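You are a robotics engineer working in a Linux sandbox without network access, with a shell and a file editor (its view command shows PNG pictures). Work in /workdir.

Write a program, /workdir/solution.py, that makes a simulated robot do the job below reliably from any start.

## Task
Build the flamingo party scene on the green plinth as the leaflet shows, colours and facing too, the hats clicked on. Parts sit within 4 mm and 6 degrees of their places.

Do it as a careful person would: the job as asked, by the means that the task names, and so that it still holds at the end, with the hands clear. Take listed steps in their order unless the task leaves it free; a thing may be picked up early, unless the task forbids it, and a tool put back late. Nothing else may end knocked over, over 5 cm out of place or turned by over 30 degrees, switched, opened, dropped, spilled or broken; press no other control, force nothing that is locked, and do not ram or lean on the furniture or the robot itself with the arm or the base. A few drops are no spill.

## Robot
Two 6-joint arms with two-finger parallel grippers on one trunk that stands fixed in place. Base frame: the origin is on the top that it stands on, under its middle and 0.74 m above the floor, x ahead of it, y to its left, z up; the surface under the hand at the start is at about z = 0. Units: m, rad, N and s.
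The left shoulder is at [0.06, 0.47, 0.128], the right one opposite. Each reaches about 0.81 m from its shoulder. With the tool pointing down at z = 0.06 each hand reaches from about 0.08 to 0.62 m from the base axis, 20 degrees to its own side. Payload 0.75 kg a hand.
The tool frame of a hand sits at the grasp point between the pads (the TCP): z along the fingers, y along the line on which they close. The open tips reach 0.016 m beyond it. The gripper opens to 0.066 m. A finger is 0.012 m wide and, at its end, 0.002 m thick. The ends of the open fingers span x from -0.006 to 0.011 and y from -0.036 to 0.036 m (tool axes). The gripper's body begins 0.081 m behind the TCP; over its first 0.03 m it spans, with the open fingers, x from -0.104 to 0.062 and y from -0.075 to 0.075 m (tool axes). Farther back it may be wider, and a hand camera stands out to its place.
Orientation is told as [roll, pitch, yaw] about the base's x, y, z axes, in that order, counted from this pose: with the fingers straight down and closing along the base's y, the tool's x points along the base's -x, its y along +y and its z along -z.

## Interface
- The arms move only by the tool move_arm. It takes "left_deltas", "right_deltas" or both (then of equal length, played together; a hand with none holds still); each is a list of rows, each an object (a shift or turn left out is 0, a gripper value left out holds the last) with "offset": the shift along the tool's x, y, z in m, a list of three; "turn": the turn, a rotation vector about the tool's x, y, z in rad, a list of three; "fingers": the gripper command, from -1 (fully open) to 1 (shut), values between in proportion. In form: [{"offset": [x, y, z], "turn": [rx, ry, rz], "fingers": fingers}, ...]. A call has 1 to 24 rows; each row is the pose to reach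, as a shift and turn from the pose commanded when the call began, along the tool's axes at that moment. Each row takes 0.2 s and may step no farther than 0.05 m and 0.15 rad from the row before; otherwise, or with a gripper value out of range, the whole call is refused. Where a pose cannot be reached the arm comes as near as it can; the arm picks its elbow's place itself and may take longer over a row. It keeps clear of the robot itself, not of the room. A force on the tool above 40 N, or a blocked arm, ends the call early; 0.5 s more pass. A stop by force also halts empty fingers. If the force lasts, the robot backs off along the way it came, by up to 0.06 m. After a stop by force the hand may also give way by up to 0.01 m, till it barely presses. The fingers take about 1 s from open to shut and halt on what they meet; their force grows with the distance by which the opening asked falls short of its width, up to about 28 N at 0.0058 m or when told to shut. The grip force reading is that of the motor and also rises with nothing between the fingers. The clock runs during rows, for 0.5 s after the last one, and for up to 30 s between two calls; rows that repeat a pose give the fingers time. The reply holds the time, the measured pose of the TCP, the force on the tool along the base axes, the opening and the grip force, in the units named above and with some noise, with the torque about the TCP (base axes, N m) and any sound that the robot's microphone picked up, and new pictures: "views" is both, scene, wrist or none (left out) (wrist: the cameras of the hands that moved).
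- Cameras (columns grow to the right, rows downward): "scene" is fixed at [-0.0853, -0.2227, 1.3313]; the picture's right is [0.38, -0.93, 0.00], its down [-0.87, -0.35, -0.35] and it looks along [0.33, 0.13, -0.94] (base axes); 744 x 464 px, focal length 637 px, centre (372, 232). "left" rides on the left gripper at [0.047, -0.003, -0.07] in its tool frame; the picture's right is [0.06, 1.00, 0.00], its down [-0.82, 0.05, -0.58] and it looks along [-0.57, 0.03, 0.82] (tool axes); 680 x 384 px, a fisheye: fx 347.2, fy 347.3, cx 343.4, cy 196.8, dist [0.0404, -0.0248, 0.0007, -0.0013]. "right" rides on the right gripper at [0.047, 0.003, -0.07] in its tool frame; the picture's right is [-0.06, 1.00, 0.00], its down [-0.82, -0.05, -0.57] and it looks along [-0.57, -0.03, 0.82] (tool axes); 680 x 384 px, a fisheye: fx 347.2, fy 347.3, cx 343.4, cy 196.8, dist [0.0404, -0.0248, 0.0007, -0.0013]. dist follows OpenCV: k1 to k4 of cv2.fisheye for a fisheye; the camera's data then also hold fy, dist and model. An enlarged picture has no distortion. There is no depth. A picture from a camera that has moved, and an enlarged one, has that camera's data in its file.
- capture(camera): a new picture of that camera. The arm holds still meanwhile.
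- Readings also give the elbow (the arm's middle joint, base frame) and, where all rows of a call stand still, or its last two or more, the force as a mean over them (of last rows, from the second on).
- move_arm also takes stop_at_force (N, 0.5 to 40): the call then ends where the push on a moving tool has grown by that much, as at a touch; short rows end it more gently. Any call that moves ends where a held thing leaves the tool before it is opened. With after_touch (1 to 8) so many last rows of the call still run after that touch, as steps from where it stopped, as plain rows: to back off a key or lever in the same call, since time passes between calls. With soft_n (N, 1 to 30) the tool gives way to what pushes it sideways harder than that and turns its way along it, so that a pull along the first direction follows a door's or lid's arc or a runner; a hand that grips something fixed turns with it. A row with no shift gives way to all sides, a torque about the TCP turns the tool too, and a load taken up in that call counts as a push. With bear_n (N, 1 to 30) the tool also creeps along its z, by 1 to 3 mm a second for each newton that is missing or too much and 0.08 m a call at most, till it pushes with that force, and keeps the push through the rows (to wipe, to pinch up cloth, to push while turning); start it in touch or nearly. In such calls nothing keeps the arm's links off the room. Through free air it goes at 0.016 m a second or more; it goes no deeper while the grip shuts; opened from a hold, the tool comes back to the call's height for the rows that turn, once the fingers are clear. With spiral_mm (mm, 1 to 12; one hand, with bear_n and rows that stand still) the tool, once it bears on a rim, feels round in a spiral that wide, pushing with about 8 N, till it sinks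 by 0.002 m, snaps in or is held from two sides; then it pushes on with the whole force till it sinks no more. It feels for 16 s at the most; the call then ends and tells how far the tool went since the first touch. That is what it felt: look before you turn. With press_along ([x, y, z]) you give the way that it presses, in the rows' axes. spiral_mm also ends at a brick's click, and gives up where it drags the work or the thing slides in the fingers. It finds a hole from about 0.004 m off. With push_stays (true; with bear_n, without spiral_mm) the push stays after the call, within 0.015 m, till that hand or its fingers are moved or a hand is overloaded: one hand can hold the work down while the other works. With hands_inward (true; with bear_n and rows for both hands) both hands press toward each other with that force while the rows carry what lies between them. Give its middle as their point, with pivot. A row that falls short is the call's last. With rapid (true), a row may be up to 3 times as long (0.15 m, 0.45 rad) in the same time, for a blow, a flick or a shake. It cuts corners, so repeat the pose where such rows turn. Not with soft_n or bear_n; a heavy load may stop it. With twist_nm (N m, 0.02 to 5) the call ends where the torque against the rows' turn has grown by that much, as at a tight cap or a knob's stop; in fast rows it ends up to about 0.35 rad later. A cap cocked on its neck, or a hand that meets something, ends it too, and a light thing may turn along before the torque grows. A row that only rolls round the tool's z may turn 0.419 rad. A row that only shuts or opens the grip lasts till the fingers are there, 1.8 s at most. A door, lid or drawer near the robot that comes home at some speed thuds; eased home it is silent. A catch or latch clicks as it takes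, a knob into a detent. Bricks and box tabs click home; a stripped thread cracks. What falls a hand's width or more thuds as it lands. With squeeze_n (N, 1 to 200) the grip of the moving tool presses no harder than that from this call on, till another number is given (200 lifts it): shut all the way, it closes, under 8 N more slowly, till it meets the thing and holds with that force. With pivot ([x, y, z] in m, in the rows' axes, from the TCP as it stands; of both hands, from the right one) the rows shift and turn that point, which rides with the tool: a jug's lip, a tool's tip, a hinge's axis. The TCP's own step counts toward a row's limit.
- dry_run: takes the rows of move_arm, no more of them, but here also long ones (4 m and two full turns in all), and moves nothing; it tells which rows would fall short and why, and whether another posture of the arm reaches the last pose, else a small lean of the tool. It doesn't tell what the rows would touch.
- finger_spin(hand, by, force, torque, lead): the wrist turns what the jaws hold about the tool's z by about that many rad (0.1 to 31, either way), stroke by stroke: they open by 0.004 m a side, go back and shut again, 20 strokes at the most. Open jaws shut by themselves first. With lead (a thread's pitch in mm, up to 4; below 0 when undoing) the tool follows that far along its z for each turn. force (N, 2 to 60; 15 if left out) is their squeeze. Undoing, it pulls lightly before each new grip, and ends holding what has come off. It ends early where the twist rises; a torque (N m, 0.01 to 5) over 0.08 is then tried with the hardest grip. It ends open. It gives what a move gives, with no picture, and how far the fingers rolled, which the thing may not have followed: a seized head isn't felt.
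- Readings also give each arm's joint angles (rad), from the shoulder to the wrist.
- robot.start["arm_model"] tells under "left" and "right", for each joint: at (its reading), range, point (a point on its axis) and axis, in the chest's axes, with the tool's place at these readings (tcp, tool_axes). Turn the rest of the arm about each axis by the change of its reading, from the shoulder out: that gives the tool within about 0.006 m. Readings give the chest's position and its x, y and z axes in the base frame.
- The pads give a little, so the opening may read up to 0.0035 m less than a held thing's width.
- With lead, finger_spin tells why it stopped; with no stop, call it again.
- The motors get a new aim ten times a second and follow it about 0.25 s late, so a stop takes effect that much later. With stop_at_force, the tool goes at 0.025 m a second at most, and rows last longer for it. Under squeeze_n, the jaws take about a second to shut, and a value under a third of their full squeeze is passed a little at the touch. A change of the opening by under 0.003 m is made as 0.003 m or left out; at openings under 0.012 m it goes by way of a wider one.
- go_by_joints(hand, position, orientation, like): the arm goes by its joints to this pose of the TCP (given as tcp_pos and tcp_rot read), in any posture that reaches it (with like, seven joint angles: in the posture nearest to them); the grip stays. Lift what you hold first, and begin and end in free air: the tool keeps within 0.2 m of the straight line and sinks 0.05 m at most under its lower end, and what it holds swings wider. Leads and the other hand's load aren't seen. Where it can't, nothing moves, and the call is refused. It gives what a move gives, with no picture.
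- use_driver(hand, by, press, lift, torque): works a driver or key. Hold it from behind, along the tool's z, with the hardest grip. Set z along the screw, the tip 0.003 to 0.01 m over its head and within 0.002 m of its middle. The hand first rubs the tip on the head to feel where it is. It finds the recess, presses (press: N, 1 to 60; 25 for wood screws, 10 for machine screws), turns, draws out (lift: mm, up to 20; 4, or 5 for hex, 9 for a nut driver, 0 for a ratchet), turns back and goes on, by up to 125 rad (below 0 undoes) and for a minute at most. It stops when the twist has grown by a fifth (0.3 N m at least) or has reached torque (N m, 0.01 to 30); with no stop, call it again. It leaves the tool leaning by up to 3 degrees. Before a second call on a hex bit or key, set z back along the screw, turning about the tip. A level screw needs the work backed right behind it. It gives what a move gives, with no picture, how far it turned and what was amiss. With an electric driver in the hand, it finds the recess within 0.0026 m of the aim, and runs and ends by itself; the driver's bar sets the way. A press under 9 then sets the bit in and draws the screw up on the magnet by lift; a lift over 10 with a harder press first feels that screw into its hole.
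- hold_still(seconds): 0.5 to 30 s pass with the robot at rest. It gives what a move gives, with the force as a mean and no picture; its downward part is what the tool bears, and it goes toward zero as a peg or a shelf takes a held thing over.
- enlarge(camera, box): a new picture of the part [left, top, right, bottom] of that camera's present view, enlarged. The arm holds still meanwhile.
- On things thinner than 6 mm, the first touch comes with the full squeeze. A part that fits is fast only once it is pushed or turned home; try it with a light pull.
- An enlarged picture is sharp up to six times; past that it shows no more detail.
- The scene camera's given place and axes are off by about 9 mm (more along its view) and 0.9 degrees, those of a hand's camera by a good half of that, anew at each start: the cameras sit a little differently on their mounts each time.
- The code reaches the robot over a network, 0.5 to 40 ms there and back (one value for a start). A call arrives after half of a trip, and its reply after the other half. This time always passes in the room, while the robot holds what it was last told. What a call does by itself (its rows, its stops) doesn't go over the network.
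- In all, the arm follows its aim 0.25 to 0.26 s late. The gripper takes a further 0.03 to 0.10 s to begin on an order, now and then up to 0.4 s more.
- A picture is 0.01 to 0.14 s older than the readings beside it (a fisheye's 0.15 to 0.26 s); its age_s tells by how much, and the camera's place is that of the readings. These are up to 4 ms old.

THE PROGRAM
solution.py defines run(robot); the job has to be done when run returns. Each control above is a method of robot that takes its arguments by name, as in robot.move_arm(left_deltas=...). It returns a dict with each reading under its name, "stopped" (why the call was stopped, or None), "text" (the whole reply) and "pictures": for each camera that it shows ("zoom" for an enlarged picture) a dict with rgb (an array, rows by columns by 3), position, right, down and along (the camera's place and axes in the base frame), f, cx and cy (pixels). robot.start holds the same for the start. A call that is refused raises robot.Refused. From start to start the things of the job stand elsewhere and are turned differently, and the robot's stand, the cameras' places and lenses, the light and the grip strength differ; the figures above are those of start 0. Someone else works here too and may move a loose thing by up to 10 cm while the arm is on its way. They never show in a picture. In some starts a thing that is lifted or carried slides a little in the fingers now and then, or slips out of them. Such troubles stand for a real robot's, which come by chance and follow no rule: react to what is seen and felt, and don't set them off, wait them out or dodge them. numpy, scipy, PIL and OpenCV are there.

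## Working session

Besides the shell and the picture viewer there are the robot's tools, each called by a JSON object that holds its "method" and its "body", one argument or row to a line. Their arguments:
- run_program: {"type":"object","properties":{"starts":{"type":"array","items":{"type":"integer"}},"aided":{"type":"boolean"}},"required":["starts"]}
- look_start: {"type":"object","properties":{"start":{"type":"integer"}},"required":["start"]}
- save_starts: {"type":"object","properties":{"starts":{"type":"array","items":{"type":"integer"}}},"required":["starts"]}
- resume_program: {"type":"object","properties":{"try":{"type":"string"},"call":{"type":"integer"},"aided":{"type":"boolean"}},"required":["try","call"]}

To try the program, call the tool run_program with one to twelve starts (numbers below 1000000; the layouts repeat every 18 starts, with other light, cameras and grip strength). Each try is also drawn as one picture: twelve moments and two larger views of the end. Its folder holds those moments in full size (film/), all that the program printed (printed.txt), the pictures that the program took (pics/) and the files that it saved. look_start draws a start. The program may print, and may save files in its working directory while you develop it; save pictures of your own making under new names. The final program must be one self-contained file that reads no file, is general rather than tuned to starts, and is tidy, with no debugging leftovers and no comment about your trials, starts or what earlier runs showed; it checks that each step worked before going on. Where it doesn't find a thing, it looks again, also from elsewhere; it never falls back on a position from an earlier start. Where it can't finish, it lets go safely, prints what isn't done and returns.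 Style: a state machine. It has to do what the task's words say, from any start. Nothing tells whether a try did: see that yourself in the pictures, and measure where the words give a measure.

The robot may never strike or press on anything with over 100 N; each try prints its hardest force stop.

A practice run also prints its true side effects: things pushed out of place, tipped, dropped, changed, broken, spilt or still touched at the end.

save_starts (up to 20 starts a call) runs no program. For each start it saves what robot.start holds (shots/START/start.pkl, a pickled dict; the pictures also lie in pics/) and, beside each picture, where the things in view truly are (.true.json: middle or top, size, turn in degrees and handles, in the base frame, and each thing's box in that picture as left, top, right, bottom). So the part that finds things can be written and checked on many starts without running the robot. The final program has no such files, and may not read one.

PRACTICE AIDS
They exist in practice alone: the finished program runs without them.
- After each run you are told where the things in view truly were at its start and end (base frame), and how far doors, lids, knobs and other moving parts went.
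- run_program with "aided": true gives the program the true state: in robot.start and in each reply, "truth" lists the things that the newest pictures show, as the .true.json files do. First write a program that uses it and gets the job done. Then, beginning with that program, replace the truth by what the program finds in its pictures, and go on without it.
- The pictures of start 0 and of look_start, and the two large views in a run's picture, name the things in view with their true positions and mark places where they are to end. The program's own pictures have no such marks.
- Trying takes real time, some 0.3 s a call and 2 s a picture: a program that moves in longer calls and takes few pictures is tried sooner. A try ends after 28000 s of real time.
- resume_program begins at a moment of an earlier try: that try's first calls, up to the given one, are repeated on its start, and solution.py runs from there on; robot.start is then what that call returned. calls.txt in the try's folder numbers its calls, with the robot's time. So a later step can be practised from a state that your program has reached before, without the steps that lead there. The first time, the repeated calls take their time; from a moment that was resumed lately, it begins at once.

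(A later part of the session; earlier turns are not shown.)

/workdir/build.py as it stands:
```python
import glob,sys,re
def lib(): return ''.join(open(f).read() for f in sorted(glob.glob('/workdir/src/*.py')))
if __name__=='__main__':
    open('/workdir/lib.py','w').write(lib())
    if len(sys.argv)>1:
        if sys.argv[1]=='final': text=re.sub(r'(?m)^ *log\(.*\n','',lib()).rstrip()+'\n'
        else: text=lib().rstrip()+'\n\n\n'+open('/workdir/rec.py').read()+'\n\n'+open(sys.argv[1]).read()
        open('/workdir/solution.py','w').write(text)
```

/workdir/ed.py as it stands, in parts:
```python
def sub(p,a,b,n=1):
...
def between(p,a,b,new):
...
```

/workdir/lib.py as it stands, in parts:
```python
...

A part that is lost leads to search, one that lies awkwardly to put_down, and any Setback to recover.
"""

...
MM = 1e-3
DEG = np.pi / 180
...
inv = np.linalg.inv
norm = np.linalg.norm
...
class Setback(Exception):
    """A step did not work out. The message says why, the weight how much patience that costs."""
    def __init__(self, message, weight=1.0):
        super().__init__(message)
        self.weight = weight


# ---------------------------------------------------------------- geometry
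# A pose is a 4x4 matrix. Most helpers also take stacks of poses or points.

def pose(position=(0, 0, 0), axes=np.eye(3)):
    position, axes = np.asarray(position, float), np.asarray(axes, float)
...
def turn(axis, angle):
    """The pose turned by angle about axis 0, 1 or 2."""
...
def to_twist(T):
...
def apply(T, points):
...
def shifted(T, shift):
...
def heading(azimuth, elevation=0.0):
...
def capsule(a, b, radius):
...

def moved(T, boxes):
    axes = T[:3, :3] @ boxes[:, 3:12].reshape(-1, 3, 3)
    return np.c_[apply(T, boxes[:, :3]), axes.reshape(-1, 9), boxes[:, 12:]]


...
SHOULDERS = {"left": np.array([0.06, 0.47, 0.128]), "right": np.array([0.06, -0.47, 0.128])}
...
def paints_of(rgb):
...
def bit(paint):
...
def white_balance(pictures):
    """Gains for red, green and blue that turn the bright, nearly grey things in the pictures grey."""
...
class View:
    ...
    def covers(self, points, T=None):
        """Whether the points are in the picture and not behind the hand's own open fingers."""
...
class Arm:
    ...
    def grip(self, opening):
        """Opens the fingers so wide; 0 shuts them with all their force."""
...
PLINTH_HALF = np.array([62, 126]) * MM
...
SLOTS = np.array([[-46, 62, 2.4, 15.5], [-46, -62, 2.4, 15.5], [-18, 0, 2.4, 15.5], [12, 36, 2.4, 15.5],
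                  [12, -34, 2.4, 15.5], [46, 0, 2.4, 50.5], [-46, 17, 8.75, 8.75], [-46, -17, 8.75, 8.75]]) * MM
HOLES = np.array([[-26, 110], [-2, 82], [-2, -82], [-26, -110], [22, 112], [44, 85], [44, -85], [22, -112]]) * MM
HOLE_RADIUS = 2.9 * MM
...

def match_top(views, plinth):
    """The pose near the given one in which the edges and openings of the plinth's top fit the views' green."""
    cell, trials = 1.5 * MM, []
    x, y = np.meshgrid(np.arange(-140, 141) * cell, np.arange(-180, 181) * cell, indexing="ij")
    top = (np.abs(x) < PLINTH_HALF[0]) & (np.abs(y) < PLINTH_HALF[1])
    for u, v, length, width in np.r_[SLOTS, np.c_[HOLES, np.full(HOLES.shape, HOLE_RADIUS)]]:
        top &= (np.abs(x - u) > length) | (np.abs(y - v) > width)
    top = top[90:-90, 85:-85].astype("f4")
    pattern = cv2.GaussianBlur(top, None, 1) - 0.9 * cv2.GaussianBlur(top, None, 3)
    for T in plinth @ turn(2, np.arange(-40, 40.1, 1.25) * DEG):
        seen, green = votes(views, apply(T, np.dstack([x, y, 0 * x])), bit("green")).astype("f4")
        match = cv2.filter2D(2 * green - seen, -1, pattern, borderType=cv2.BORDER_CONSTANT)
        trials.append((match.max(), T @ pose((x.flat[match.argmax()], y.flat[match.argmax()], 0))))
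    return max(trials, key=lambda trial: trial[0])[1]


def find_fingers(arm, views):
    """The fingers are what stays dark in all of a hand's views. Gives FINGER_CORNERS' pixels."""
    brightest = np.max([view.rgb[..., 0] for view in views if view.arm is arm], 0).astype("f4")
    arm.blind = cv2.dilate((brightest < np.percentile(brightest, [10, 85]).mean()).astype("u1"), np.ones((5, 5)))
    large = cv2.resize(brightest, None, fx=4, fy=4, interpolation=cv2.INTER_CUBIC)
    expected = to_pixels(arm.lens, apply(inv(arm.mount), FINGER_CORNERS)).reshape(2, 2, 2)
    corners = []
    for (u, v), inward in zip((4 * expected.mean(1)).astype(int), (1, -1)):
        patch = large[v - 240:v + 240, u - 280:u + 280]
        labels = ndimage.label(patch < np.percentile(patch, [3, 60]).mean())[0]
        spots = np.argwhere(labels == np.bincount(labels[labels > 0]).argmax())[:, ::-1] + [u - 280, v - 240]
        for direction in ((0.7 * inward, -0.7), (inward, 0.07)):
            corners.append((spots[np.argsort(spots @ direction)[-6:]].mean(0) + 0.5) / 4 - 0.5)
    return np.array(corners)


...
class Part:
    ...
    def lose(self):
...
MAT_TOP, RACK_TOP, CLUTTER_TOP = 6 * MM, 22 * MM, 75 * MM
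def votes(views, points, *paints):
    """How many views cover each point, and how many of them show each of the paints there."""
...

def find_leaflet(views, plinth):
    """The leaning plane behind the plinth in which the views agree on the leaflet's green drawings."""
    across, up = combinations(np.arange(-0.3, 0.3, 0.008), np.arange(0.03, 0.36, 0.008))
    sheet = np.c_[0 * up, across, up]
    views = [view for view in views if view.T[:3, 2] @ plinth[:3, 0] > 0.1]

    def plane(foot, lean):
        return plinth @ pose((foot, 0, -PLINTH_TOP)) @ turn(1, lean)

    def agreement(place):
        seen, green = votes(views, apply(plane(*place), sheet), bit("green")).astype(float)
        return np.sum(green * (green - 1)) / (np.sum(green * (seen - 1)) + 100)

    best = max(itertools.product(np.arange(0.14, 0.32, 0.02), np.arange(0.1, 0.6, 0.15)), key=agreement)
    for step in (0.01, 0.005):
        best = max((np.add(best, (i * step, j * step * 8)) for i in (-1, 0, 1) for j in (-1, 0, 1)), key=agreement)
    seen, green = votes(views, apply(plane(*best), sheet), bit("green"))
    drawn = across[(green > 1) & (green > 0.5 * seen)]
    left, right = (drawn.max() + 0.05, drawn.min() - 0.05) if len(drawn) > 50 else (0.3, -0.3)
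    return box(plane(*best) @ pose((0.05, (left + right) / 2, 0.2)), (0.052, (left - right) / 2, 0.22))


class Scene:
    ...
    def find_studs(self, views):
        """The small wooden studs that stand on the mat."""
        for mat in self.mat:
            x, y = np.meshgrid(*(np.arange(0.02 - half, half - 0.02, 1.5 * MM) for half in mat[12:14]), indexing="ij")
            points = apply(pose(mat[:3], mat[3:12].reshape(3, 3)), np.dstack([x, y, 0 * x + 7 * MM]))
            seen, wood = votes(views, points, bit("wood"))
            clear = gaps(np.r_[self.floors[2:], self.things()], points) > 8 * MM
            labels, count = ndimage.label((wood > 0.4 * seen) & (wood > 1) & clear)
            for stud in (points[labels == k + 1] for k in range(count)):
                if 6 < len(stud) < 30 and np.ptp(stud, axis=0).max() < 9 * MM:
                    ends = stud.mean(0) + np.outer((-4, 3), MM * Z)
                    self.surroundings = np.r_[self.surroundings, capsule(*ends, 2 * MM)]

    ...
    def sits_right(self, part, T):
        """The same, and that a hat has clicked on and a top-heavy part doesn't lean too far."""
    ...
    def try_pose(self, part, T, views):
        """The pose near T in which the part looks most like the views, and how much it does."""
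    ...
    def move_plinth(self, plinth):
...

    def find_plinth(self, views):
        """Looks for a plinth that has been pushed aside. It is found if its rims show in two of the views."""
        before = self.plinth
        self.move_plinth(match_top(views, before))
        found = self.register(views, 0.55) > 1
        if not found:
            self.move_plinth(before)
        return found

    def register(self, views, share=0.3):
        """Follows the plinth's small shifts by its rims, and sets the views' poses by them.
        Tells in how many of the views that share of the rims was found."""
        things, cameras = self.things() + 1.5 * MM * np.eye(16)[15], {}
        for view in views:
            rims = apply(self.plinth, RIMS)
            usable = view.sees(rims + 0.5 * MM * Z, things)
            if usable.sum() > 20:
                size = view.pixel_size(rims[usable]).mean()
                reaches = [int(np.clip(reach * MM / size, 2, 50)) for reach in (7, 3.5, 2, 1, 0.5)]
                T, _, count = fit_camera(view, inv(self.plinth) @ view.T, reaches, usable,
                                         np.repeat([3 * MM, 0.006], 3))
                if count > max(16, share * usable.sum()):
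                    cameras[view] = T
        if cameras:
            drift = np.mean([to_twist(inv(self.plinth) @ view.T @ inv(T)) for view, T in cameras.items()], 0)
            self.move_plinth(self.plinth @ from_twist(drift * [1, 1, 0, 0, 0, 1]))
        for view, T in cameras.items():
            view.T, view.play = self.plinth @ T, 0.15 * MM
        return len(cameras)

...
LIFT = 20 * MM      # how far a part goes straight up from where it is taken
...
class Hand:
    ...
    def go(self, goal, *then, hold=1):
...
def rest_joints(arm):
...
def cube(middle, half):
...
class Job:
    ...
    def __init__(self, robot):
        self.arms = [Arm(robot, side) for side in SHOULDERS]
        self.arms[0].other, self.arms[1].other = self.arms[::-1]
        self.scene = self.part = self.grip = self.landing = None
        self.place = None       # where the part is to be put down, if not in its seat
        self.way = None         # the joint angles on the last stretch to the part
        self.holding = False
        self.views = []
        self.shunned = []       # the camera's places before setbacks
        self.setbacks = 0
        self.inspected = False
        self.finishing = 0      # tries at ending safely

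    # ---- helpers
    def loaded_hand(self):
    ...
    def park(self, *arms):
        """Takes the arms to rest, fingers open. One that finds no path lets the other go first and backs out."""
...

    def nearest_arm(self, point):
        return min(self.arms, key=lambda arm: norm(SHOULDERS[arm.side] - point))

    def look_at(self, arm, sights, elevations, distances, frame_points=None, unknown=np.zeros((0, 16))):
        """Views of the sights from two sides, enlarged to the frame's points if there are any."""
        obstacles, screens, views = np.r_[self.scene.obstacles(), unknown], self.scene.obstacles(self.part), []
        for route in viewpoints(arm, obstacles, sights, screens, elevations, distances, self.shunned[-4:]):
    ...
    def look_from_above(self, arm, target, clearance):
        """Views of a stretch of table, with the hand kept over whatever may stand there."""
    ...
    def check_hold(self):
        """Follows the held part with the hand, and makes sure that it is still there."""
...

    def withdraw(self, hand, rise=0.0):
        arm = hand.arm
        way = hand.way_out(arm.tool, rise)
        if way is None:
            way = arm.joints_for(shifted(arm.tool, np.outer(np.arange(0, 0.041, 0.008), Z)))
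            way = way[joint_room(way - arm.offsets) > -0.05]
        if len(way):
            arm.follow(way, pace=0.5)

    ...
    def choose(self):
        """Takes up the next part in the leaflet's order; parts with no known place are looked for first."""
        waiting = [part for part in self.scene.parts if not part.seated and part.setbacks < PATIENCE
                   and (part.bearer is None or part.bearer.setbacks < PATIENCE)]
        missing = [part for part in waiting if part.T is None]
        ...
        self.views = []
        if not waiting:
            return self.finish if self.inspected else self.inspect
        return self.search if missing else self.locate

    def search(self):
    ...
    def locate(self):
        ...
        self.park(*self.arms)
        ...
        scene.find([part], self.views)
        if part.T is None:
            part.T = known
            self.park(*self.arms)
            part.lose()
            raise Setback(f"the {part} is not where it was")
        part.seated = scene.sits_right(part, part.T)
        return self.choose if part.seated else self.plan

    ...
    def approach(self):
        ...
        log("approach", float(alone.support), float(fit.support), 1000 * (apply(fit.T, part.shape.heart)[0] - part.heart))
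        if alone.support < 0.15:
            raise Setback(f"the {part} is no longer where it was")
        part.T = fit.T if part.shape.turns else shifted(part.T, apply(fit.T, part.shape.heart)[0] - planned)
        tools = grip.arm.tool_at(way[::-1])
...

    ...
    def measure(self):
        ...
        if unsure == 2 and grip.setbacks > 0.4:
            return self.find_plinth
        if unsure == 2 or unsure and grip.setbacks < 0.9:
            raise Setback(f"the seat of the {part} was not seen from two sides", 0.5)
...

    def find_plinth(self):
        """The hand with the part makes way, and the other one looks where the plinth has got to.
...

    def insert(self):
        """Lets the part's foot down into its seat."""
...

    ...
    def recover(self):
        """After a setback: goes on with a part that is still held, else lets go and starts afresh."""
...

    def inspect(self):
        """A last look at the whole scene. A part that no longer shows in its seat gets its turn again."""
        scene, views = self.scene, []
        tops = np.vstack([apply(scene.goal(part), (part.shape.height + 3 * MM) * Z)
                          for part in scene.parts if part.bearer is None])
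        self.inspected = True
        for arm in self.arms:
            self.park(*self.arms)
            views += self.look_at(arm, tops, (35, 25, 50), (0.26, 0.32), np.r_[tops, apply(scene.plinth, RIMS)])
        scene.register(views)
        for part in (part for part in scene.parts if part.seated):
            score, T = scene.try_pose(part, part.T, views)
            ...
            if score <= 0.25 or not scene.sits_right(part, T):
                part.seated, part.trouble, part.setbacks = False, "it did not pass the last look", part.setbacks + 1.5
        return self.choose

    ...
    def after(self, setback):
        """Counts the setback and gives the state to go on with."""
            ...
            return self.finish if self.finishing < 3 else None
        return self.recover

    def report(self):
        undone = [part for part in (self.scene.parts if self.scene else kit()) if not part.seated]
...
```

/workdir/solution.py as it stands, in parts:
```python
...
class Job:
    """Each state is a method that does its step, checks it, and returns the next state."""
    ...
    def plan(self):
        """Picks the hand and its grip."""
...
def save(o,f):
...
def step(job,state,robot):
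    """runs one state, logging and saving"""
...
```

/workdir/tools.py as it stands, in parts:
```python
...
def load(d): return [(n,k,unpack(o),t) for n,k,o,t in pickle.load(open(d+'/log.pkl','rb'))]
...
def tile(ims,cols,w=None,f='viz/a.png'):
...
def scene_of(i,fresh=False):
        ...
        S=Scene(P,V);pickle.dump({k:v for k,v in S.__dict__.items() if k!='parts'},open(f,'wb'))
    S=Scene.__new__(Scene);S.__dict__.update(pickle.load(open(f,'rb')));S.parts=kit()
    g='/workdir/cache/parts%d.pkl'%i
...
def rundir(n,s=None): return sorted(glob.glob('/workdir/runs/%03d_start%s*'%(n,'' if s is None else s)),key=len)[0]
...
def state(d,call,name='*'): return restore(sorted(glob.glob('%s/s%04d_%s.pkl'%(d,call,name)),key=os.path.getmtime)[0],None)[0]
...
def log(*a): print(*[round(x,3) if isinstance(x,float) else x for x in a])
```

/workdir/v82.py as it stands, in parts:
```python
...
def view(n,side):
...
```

```bash
cd /workdir && export OMP_NUM_THREADS=1 && cat > t.py <<'EOF'
from tools import *
ims=[]
for i in (1,4,9,13,16):
    p,q=pickle.load(open(rundir(35,i)+'/scene.pkl','rb'))
    rgb=np.clip(p['rgb']*white_balance([p['rgb']]),0,255);b=paints_of(rgb)
    m=np.dstack([b&bit('wood')>0,b&bit('green')>0,b&bit('dark')>0])*255
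    ims+=[p['rgb'],m]
tile(ims,4,372)
EOF
python3 t.py
```

```text
(no output)
```

View /workdir/viz/a.png

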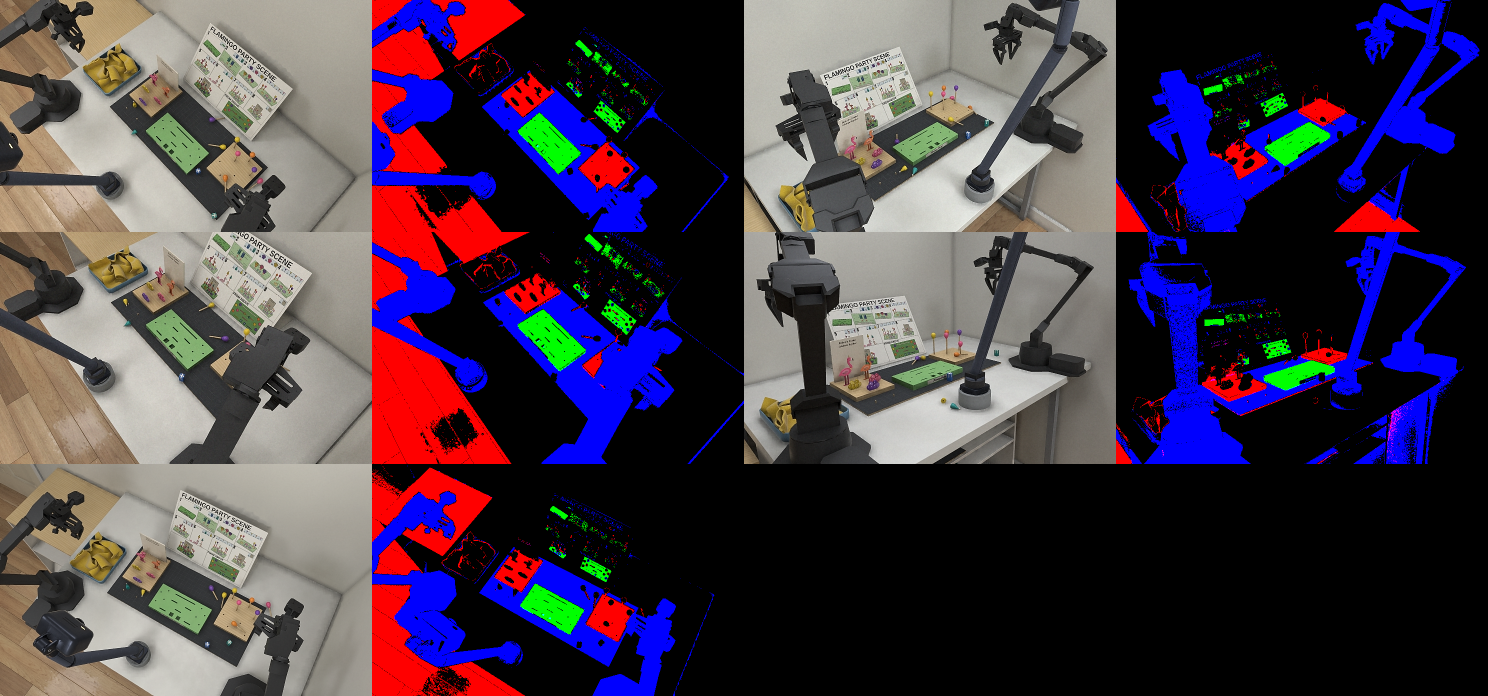

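```bash
cd /workdir
sed -n 140,199p src/f_shapes.py; cat ed.py; grep -n "surroundings" src/*.py *.py | grep -v "^lib.py\|^solution.py" | cut -c1-150
python3 - <<'EOF'
import glob,re,numpy as np
D=[]
for f in glob.glob('runs/02[67]_start*/dev.txt'):
    first={};st=None;done=set()
    for l in open(f):
        if l.startswith('=='): st=l.split()[2]
        m=re.match(r'found (.*?) ([\d.]+) \[(.*?)\]',l)
        if m:
            p=np.array(m[3].split(),float)
            if st=='locate' and m[1] in first and m[1] not in done: D.append((np.linalg.norm(p-first[m[1]]),m[1],f[5:16]));done.add(m[1])
            elif m[1] not in done: first[m[1]]=p
D.sort();print(len(D),np.percentile([d[0] for d in D],[50,90,98]));print([(round(d[0],1),)+d[1:] for d in D[-10:]])
EOF
```

```text
    marks = [((0, 0, height), 0, "own") for height in (1, 8, 15, 19, 22)] + [((0, 0, 28), 0, "white")]
    return Shape("hat", pieces, (0, 7), marks, [((0, 5), 16, None, 0)], 0, (1.0, 1.0), 8)


def backdrop():
    pieces = [cut(oblong(-50, 50, 0, 14), "pale"), cut(oblong(-65, 65, 14, 166), "pale")]
    marks = [((0, y, z), 0, "pale") for y in (-61, 0, 61) for z in (19, 100, 162)]
    holds = [((y, 140), 4, 90, abs(y) / 20) for y in (-35, 0, 35)]
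    return Shape("backdrop", pieces, (0, 90), marks, holds, 1, (0.4, 0.5))


@dataclass(eq=False)
class Part:
    colour: str
    shape: Shape
    seat: np.ndarray        # the mouth of its seat, on the plinth or on its bearer
    bearer: "Part" = None
    T: np.ndarray = None    # where it was last seen
    handled: bool = False   # once it has been in the hand, it may have fallen any way
    put_downs: int = 0
    clicked: bool = False
    seated: bool = False
    lost_at: np.ndarray = None
    setbacks: float = 0
    trouble: str = "its turn did not come"

    def __str__(self):
        return f"{self.colour} {self.shape.kind}"

    @property
    def heart(self):
        return apply(self.T, self.shape.heart)[0]

    def lose(self):
        if self.T is not None:
            self.lost_at, self.T, self.seated = self.heart, None, False

    def paint(self, name):
        return self.colour if name == "own" else name


def kit():
    """The parts in the leaflet's order."""
    def seat(spot, angle=0):
        return pose((*spot[:2], 0)) @ turn(2, angle * DEG)

    short, tall = balloon("short balloon", 74), balloon("tall balloon", 113)
    flamingos = [Part("orange", flamingo(0.88), seat(SLOTS[4])), Part("pink", flamingo(1), seat(SLOTS[3], 180))]
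    return ([Part(colour, present(), seat(slot)) for colour, slot in zip(("teal", "blue"), SLOTS[6:])]
            + [Part(colour, bunch(), seat(SLOTS[i])) for colour, i in (("pink", 2), ("yellow", 0), ("purple", 1))]
            + [Part(colour, short, seat(HOLES[i]))
               for colour, i in (("pink", 1), ("yellow", 2), ("orange", 0), ("purple", 3))]
            + flamingos
            + [Part(colour, hat(), pose(bearer.shape.corners[-20:].mean(0)), bearer)
               for colour, bearer in zip(("yellow", "teal"), flamingos[::-1])]
            + [Part(colour, tall, seat(HOLES[i]))
               for colour, i in (("purple", 5), ("yellow", 4), ("orange", 6), ("pink", 7))]
            + [Part("pale", backdrop(), seat(SLOTS[5]))])


def sub(p,a,b,n=1):
    p='/workdir/src/'+[f for f in __import__('os').listdir('/workdir/src') if f.startswith(p+'_')][0]
    s=open(p).read();assert a in s,(p,a);assert n==0 or s.count(a)==1,(p,a,s.count(a));open(p,'w').write(s.replace(a,b))
def between(p,a,b,new):
    p='/workdir/src/'+[f for f in __import__('os').listdir('/workdir/src') if f.startswith(p+'_')][0]
    s=open(p).read();i=s.index(a);j=s.index(b,i) if b else len(s);open(p,'w').write(s[:i]+new+s[j:])
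src/h_scene.py:73:        self.surroundings = np.vstack([self.leaflet, clutter, *room])
src/h_scene.py:82:        return np.r_[self.floors, self.surroundings]
src/h_scene.py:95:                    self.surroundings = np.r_[self.surroundings, capsule(*ends, 2 * MM)]
src/i_planning.py:265:    others = np.r_[scene.surroundings, scene.things(part)]
e6.py:85:    others = np.r_[scene.surroundings, scene.things(part)]
mc.py:15:        if gaps(S.floors[[0,-1]],b,r).min()>-.0025 and gaps(S.floors,b,r).min()>-.0025 and gaps(S.things(p),b,r).min()>.004 and gaps(S.surrou
394 [1.16101111 4.20726534 5.748117  ]
[(np.float64(5.6), 'orange tall balloon', '026_start18'), (np.float64(5.7), 'orange tall balloon', '027_start38'), (np.float64(5.8), 'orange tall balloon', '026_start35'), (np.float64(5.8), 'orange tall balloon', '026_start32'), (np.float64(5.9), 'orange tall balloon', '027_start43'), (np.float64(6.2), 'orange tall balloon', '026_start22'), (np.float64(6.3), 'teal present', '027_start46'), (np.float64(6.3), 'orange tall balloon', '026_start23'), (np.float64(6.3), 'orange tall balloon', '026_start19'), (np.float64(6.8), 'orange tall balloon', '027_start37')]
```

```bash
cd /workdir && export OMP_NUM_THREADS=1 OPENBLAS_NUM_THREADS=1 && python3 - <<'EOF'
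from ed import *
between('e','def match_top(','def find_fingers(','')
sub('a','''        self.weight = weight

''','''        self.weight = weight


class Displaced(Setback):
    """Something is off its place, so the plinth, the racks or the mat may have been moved."""

''')
sub('a','''A part that is lost leads to search, one that lies awkwardly to put_down, and any Setback to recover.
''','''A part that is lost leads to search, one that lies awkwardly to put_down, a thing that has been moved
to review, and any other Setback to recover.
''')
sub('a','''def moved(T, boxes):''','''def box_pose(row):
    return pose(row[:3], row[3:12].reshape(3, 3))


def moved(T, boxes):''')
sub('f','''    put_downs: int = 0
''','''    put_downs: int = 0
    missed: bool = False
''')
sub('h','''def find_leaflet(views, plinth):''','''def match_top(views, near, half, paints, openings=()):
    """The level pose near the given one in which the edges of an oblong top with those openings fit
    the paints in the views. It is the given pose itself unless another is clearly better."""
    steps = np.linspace(-1, 1, 281) * (max(half) + 0.13)
    grid = np.dstack(np.meshgrid(steps, steps, 0))
    seen, painted = votes(views, apply(near, grid), paints).astype("f4")
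    trials = []
    for angle in np.arange(-32, 33) * 1.25 * DEG:
        x, y, _ = np.moveaxis(apply(turn(2, -angle), grid), -1, 0)
        top = (np.abs(x) < half[0]) & (np.abs(y) < half[1])
        for u, v, length, width in openings:
            top &= (np.abs(x - u) > length) | (np.abs(y - v) > width)
        pattern = cv2.GaussianBlur(top.astype("f4"), None, 1) - 0.9 * cv2.GaussianBlur(top.astype("f4"), None, 3)
        match = cv2.filter2D(2 * painted - seen, -1, pattern, borderType=cv2.BORDER_CONSTANT).ravel()
        shifts = grid.reshape(-1, 3)
        stays = norm(shifts, axis=1) + abs(angle) * max(half) < 8 * MM
        trials.append((match.max(), near @ pose(shifts[match.argmax()]) @ turn(2, angle)))
        trials.append((1.1 * match[stays].max(initial=0), near))
    return max(trials, key=lambda trial: trial[0])[1]


def find_leaflet(views, plinth):''')
between('h','''    def find_plinth(self, views):''','''    def register(self''','''    def find_plinth(self, views):
        """Looks for a plinth that may have been moved. It is found if its rims show in two of the views."""
        before, openings = self.plinth, np.r_[SLOTS, np.c_[HOLES, np.full(HOLES.shape, HOLE_RADIUS)]]
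        self.move_plinth(match_top(views, before, PLINTH_HALF, bit("green"), openings))
        found = self.register(views, 0.55) > 1
        if not found:
            self.move_plinth(before)
        return found

    def follow_stands(self, views):
        """Finds the racks and the mat anew. What stood on one of them has gone along with it."""
        loose = [part for part in self.parts if part.T is not None and not part.seated]
        for stands, paints in ((self.racks, ["wood"]), (self.mat, ["dark", "wood", "green"])):
            for stand in stands:
                top = shifted(box_pose(stand), stand[14] * Z)
                move = match_top(views, top, stand[12:14], sum(map(bit, paints))) @ inv(top)
                log("stand", paints[0], 1000 * top[:2, 3], 1000 * to_twist(inv(top) @ move @ top))
                for part in [part for part in loose if (np.abs(apply(inv(top), part.heart)[0, :2]) < stand[12:14]).all()]:
                    part.T = move @ part.T
                    loose.remove(part)
                stand[:] = moved(move, stand[None])
                if stands is self.mat:
                    self.studs = moved(move, self.studs)

''')
sub('h','''        self.surroundings = np.vstack([self.leaflet, clutter, *room])
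''','''        self.surroundings, self.studs = np.vstack([self.leaflet, clutter, *room]), np.zeros((0, 16))
''')
sub('h','''np.r_[self.floors, self.surroundings]''','''np.r_[self.floors, self.surroundings, self.studs]''')
sub('h','''apply(pose(mat[:3], mat[3:12].reshape(3, 3)), np.dstack''','''apply(box_pose(mat), np.dstack''')
sub('h','''self.surroundings = np.r_[self.surroundings, capsule(*ends, 2 * MM)]''','''self.studs = np.r_[self.studs, capsule(*ends, 2 * MM)]''')
EOF
sed -i 's/S=Scene.__new__(Scene);S.__dict__.update/S=Scene.__new__(Scene);S.studs=np.zeros((0,16));S.__dict__.update/' tools.py
cat > t.py <<'EOF'
from tools import *
R=np.random.default_rng(0)
for i in range(0,18,2):
    A,V,S,tr=scene_of(i);out=[]
    for stands,paints in ((S.racks,['wood']),(S.mat,['dark','wood','green'])):
        for st in stands:
            top=shifted(box_pose(st),st[14]*Z)
            vs=[]
            for tgt in [S.plinth[:3,3],*S.racks[:,:3]]:
                vs+=sorted(V,key=lambda v:-v.covers(cube(tgt,.08)).mean()+norm(v.eye-tgt)+R.normal(0,.05))[:2]
            t=time.time();T0=match_top(vs,top,st[12:14],sum(map(bit,paints)));t=time.time()-t
            e=[]
            for d in (.015,.05,.1):
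                a=R.uniform(0,6.3);near=top@pose(d*heading(a))@turn(2,R.normal(0,d*2))
                e.append((1000*to_twist(inv(top)@match_top(vs,near,st[12:14],sum(map(bit,paints)))))[[0,1,5]].round().astype(int).tolist())
            out.append((paints[0],'same' if T0 is top else 1000*to_twist(inv(top)@T0),e))
    print(i,'%.1fs'%t,(S.racks[:,12:14]*2000).round().tolist(),out,flush=True)
EOF
python3 t.py
```

```text
0 0.7s [[158.0, 163.0], [165.0, 150.0]] [('wood', 'same', [[1, -1, -3], [1, -1, -1], [1, -1, 11]]), ('wood', 'same', [[-1, -2, -5], [0, -1, -6], [0, -2, -4]]), ('dark', 'same', [[15, 0, 23], [2, 0, 3], [2, -1, 9]])]
2 0.7s [[158.0, 168.0], [150.0, 168.0]] [('wood', 'same', [[2, 1, -1], [3, 1, 0], [3, 0, 2]]), ('wood', 'same', [[-1, 1, 17], [-1, 1, 11], [-1, 1, 18]]), ('dark', 'same', [[0, 0, -6], [-1, -2, -6], [0, -3, 6]])]
4 0.7s [[158.0, 165.0], [152.0, 168.0]] [('wood', 'same', [[2, 0, 15], [1, 1, -2], [2, 1, 13]]), ('wood', 'same', [[-1, -1, 5], [-1, 0, -4], [-1, -1, 9]]), ('dark', 'same', [[-9, -12, -19], [-2, 1, 0], [-2, -1, -2]])]
6 0.7s [[158.0, 165.0], [150.0, 173.0]] [('wood', 'same', [[1, 2, 1], [1, 2, 10], [1, 2, -1]]), ('wood', 'same', [[-2, 15, -35], [1, 6, 11], [1, 6, 22]]), ('dark', 'same', [[10, -11, 13], [0, 1, 2], [1, -1, 5]])]
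8 0.8s [[165.0, 157.0], [150.0, 165.0]] [('wood', 'same', [[0, 2, 0], [1, 1, 3], [0, 2, 0]]), ('wood', 'same', [[-1, 4, 24], [-2, 5, 9], [-1, 4, 8]]), ('dark', 'same', [[15, 3, 11], [1, -1, -4], [0, -1, -3]])]
10 0.7s [[158.0, 165.0], [152.0, 170.0]] [('wood', 'same', [[2, 1, 5], [1, 1, 13], [2, 2, 13]]), ('wood', 'same', [[0, 1, 4], [0, 1, 22], [0, 1, 8]]), ('dark', 'same', [[-1, 1, -9], [1, 0, -2], [0, 2, -10]])]
12 0.7s [[158.0, 165.0], [150.0, 165.0]] [('wood', 'same', [[2, 7, -12], [3, 8, 0], [3, 8, -7]]), ('wood', 'same', [[0, 1, -8], [-1, 2, 12], [-1, 2, 9]]), ('dark', 'same', [[-2, 1, 7], [-2, 0, 1], [-2, 0, -1]])]
14 0.6s [[158.0, 165.0], [150.0, 173.0]] [('wood', 'same', [[3, 0, 17], [2, -1, 16], [3, 0, 10]]), ('wood', 'same', [[-2, 5, 7], [-1, 5, 19], [-2, 5, 5]]), ('dark', 'same', [[-12, 9, -7], [0, 0, -9], [1, -1, 9]])]
16 0.7s [[160.0, 162.0], [150.0, 175.0]] [('wood', 'same', [[1, -1, -4], [1, -1, -3], [0, -1, 0]]), ('wood', 'same', [[-2, 5, 21], [-2, 5, 7], [-2, 6, 6]]), ('dark', 'same', [[9, 12, -36], [-1, -1, -2], [1, -2, 9]])]
```

```bash
cd /workdir && export OMP_NUM_THREADS=1 OPENBLAS_NUM_THREADS=1 && python3 - <<'EOF'
from ed import *
sub('h','1.1 * match[stays]','1.04 * match[stays]')
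between('h','''    def follow_stands(self, views):''','''    def register(self''','''    def follow_stands(self, views):
        """Finds the racks and the mat anew. What stood on one of them has gone along with it."""
        loose, carried = [part for part in self.parts if part.T is not None and not part.seated], []
        for stands, paints in ((self.racks, ["wood"]), (self.mat, ["dark", "wood", "green"])):
            for stand in stands:
                top = shifted(box_pose(stand), stand[14] * Z)
                load = [part for part in loose if (np.abs(apply(inv(top), part.heart)[0, :2]) < stand[12:14]).all()]
                loose = [part for part in loose if part not in load]
                found = match_top(views, top, stand[12:14], sum(map(bit, paints)))
                log("stand", paints[0], 1000 * top[:2, 3], 1000 * to_twist(inv(top) @ found), [str(part) for part in load])
                if found is not top:
                    move = found @ inv(top)
                    stand[:] = moved(move, stand[None])
                    self.studs = moved(move, self.studs) if stands is self.mat else self.studs
                    for part in load:
                        part.T = move @ part.T
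                    carried += load
        for part in carried:
            score, T = self.try_pose(part, part.T, views)
            log("carried", str(part), float(score), 1000 * (apply(T, part.shape.heart)[0] - part.heart))
            if score > 0.35:
                part.T = T

''')
sub('k','''        self.inspected = False
        self.finishing = 0 ''','''        self.inspected = False
        self.reviewed = False   # since the last inspection
        self.finishing = 0 ''')
sub('k','''    def nearest_arm(self, point):
        return min(self.arms, key=lambda arm: norm(SHOULDERS[arm.side] - point))
''','''    def nearest_arm(self, point):
        """The nearer of the arms whose hands are empty."""
        if self.holding:
            return self.grip.arm.other
        return min(self.arms, key=lambda arm: norm(SHOULDERS[arm.side] - point))
''')
sub('k','''    def withdraw(self, hand, rise=0.0):''','''    def doubt_stand(self):
        """The first time that an untouched part is off its place, what it stands on may have been moved."""
        if not (self.part.handled or self.part.missed):
            self.part.missed = True
            raise Displaced(f"the {self.part} has been moved", 0.25)

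    def withdraw(self, hand, rise=0.0):''')
sub('k','''        if not waiting:
            return self.finish if self.inspected else self.inspect
        return self.search if missing else self.locate
''','''        if missing:
            return self.search
        if self.reviewed or not (waiting or self.inspected):
            return self.inspect
        return self.locate if waiting else self.finish
''')
sub('k','''        if part.T is None:
            part.T = known
            self.park(*self.arms)
            part.lose()
            raise Setback(f"the {part} is not where it was")
        part.seated = scene.sits_right(part, part.T)
''','''        found, part.T = part.T, known
        if found is None or norm(apply(found, part.shape.heart) - part.heart) > 12 * MM:
            self.doubt_stand()
        if found is None:
            self.park(*self.arms)
            part.lose()
            raise Setback(f"the {part} is not where it was")
        part.T, part.seated = found, scene.sits_right(part, found)
''')
sub('k','''        if alone.support < 0.15:
''','''        if alone.support < 0.15:
            self.doubt_stand()
''')
sub('k','''            return self.find_plinth
''','''            raise Displaced("the plinth is not where it was")
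''')
between('k','''    def find_plinth(self):''','''    def insert(self):''','')
sub('k','''    def inspect(self):
        """A last look at the whole scene. A part that no longer shows in its seat gets its turn again."""
''','''    def review(self):
        """Looks from above where the plinth, the racks and the mat have got to; a hand with a part makes way.
        Without the plinth the job ends: the hands could not even keep clear of it."""
        scene, views = self.scene, []
        if self.holding:
            self.withdraw(self.loaded_hand(), LIFT)
            self.park(self.grip.arm.other)
            self.loaded_hand().go(rest_joints(self.grip.arm))
            self.check_hold()
        else:
            self.park(*self.arms)
        for _ in range(3):
            for target in (scene.plinth[:3, 3], *scene.racks[:, :3]):
                arm = self.nearest_arm(target)
                if not self.holding:
                    self.park(arm.other)
                try:
                    views += self.look_from_above(arm, target, RACK_TOP + max(p.shape.height for p in scene.parts))
                except Setback:
                    continue
            if scene.find_plinth(views):
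                scene.follow_stands(views)
                self.reviewed = any(part.seated for part in scene.parts)
                return self.recover if self.holding else self.choose
            self.shunned += [view.eye for view in views[::-1]]
        print("The plinth was not found.")
        return self.finish

    def inspect(self):
        """A look at all that is built. A part that no longer shows in its seat gets its turn again."""
''')
sub('k','''        self.inspected = True
        for arm in self.arms:''','''        reviewed, self.reviewed, self.inspected = self.reviewed, False, True
        for arm in self.arms:''')
sub('k','''        scene.register(views)
        for part in (part''','''        if not scene.register(views) and not reviewed:
            raise Displaced("the plinth is not where it was")
        for part in (part''')
sub('k','''"it did not pass the last look"''','''"it was not seen in its seat"''')
sub('k','''        return self.recover

    def report''','''        return self.review if isinstance(setback, Displaced) else self.recover

    def report''')
EOF
python3 build.py final; python3 lint.py; sed -i 's/for d in (.015,.05,.1)/for d in (.012,.02)/; s/range(0,18,2)/range(1,18,2)/' t.py; python3 t.py
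```

```text
unused globals ['run']
unused attrs []
unknown attrs ['Refused', 'cache', 'capture', 'enlarge', 'start', 'x']
long lines []
1 0.6s [[158.0, 165.0], [150.0, 165.0]] [('wood', 'same', [[2, 1, -7], [2, 0, 8]]), ('wood', 'same', [[-1, 0, 9], [0, -2, -6]]), ('dark', 'same', [[-1, -1, -11], [-1, 0, -14]])]
3 0.7s [[158.0, 163.0], [152.0, 165.0]] [('wood', 'same', [[0, 5, -7], [1, 4, -6]]), ('wood', 'same', [[0, 6, -11], [0, 5, 0]]), ('dark', 'same', [[1, -2, -12], [0, -1, -10]])]
5 0.7s [[158.0, 168.0], [150.0, 168.0]] [('wood', 'same', [[3, 1, 6], [3, 1, 13]]), ('wood', 'same', [[-1, 4, 11], [-1, 3, 9]]), ('dark', 'same', [[-11, -5, -15], [-1, 1, -3]])]
7 0.7s [[158.0, 165.0], [150.0, 168.0]] [('wood', 'same', [[0, -2, -6], [1, 0, 1]]), ('wood', 'same', [[-1, 5, 8], [-3, 4, -11]]), ('dark', 'same', [[-2, -2, -1], [-1, -3, 2]])]
9 0.6s [[158.0, 163.0], [150.0, 175.0]] [('wood', 'same', [[0, -2, -4], [1, -1, -9]]), ('wood', 'same', [[-2, 5, 11], [-2, 6, 2]]), ('dark', 'same', [[-1, 1, -19], [0, 1, 4]])]
11 0.7s [[158.0, 165.0], [150.0, 175.0]] [('wood', 'same', [[-1, -1, -9], [-1, 0, -20]]), ('wood', 'same', [[1, 2, 1], [0, 2, -11]]), ('dark', 'same', [[-1, 1, -14], [2, -2, -6]])]
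13 0.7s [[158.0, 162.0], [150.0, 182.0]] [('wood', 'same', [[2, 2, 17], [2, 3, -2]]), ('wood', 'same', [[-6, 11, 22], [0, 4, 18]]), ('dark', 'same', [[-11, 5, 4], [0, -1, -6]])]
15 0.7s [[158.0, 165.0], [150.0, 165.0]] [('wood', 'same', [[10, -6, -2], [0, 1, 11]]), ('wood', 'same', [[0, 5, 11], [-1, 4, 16]]), ('dark', 'same', [[-2, -3, 8], [1, -3, 6]])]
17 0.7s [[158.0, 165.0], [152.0, 168.0]] [('wood', 'same', [[1, 0, 7], [0, 0, 8]]), ('wood', 'same', [[0, 1, -3], [0, 2, 3]]), ('dark', 'same', [[-1, 0, -7], [-1, 0, 3]])]
```

```bash
cd /workdir && cat > exp/shift.py <<'EOF'
START=int(os.getcwd().split('start')[-1].split('_')[0])
PLAN={96:('approach','orange flamingo','mat',(-.03,-.05),0),97:('locate','pale backdrop','mat',(-.04,-.06),3),
      98:('carry','yellow bunch','mat',(-.02,-.08),0),99:('inspect','None','plinth',(-.04,.02),10),
      100:('approach','orange tall balloon','right',(-.06,0),15),101:('approach','pink short balloon','mat',(-.05,.03),0),
      102:('locate','pink bunch','left',(-.05,-.02),-10)}.get(START)
def stage(job,kind,d,a):
    S=job.scene;rack={'left':S.racks[:,1].argmax(),'right':S.racks[:,1].argmin()}.get(kind)
    c=pose(S.plinth[:3,3] if rack is None else S.racks[rack,:3]);M=pose((*d,0))@c@turn(2,a*DEG)@inv(c)
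    if rack is None: S.move_plinth(M@S.plinth)
    if kind=='plinth': return
    st=S.mat[0] if rack is None else S.racks[rack]
    for p in S.parts:
        if p.T is not None and not p.seated and not (job.holding and p is job.part) and (np.abs(apply(inv(box_pose(st)),p.heart)[0,:2])<st[12:14]).all(): p.T=M@p.T
    if rack is None: S.mat,S.racks,S.studs=moved(M,S.mat),moved(M,S.racks),moved(M,S.studs)
    else: st[:]=moved(M,st[None])
def main(robot):
    job=Job(robot);state=job.survey;plan=PLAN
    while state:
        if plan and (state.__name__,str(job.part))==plan[:2]: log('!! SETBACK STAGED',plan);stage(job,*plan[2:]);plan=None
        try: state=step(job,state,robot)
        except Setback as s:
            log('!! SETBACK',s);state=job.after(s)
        except (ValueError, IndexError, cv2.error) as e:
            log('!! SETBACK EXC',repr(e),traceback.format_exc());state=job.after(Setback(f"a reckoning failed: {e}"))
        if job.setbacks>25 and state and not job.finishing: state=job.finish
    if job.scene: save((job,'choose',CALLS[0]),'s%04d_end.pkl'%CALLS[0]);log('END setbacks %.1f'%job.setbacks)
    job.report()
EOF
python3 build.py exp/shift.py; cp -r src bak/031
```

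```text
(no output)
```

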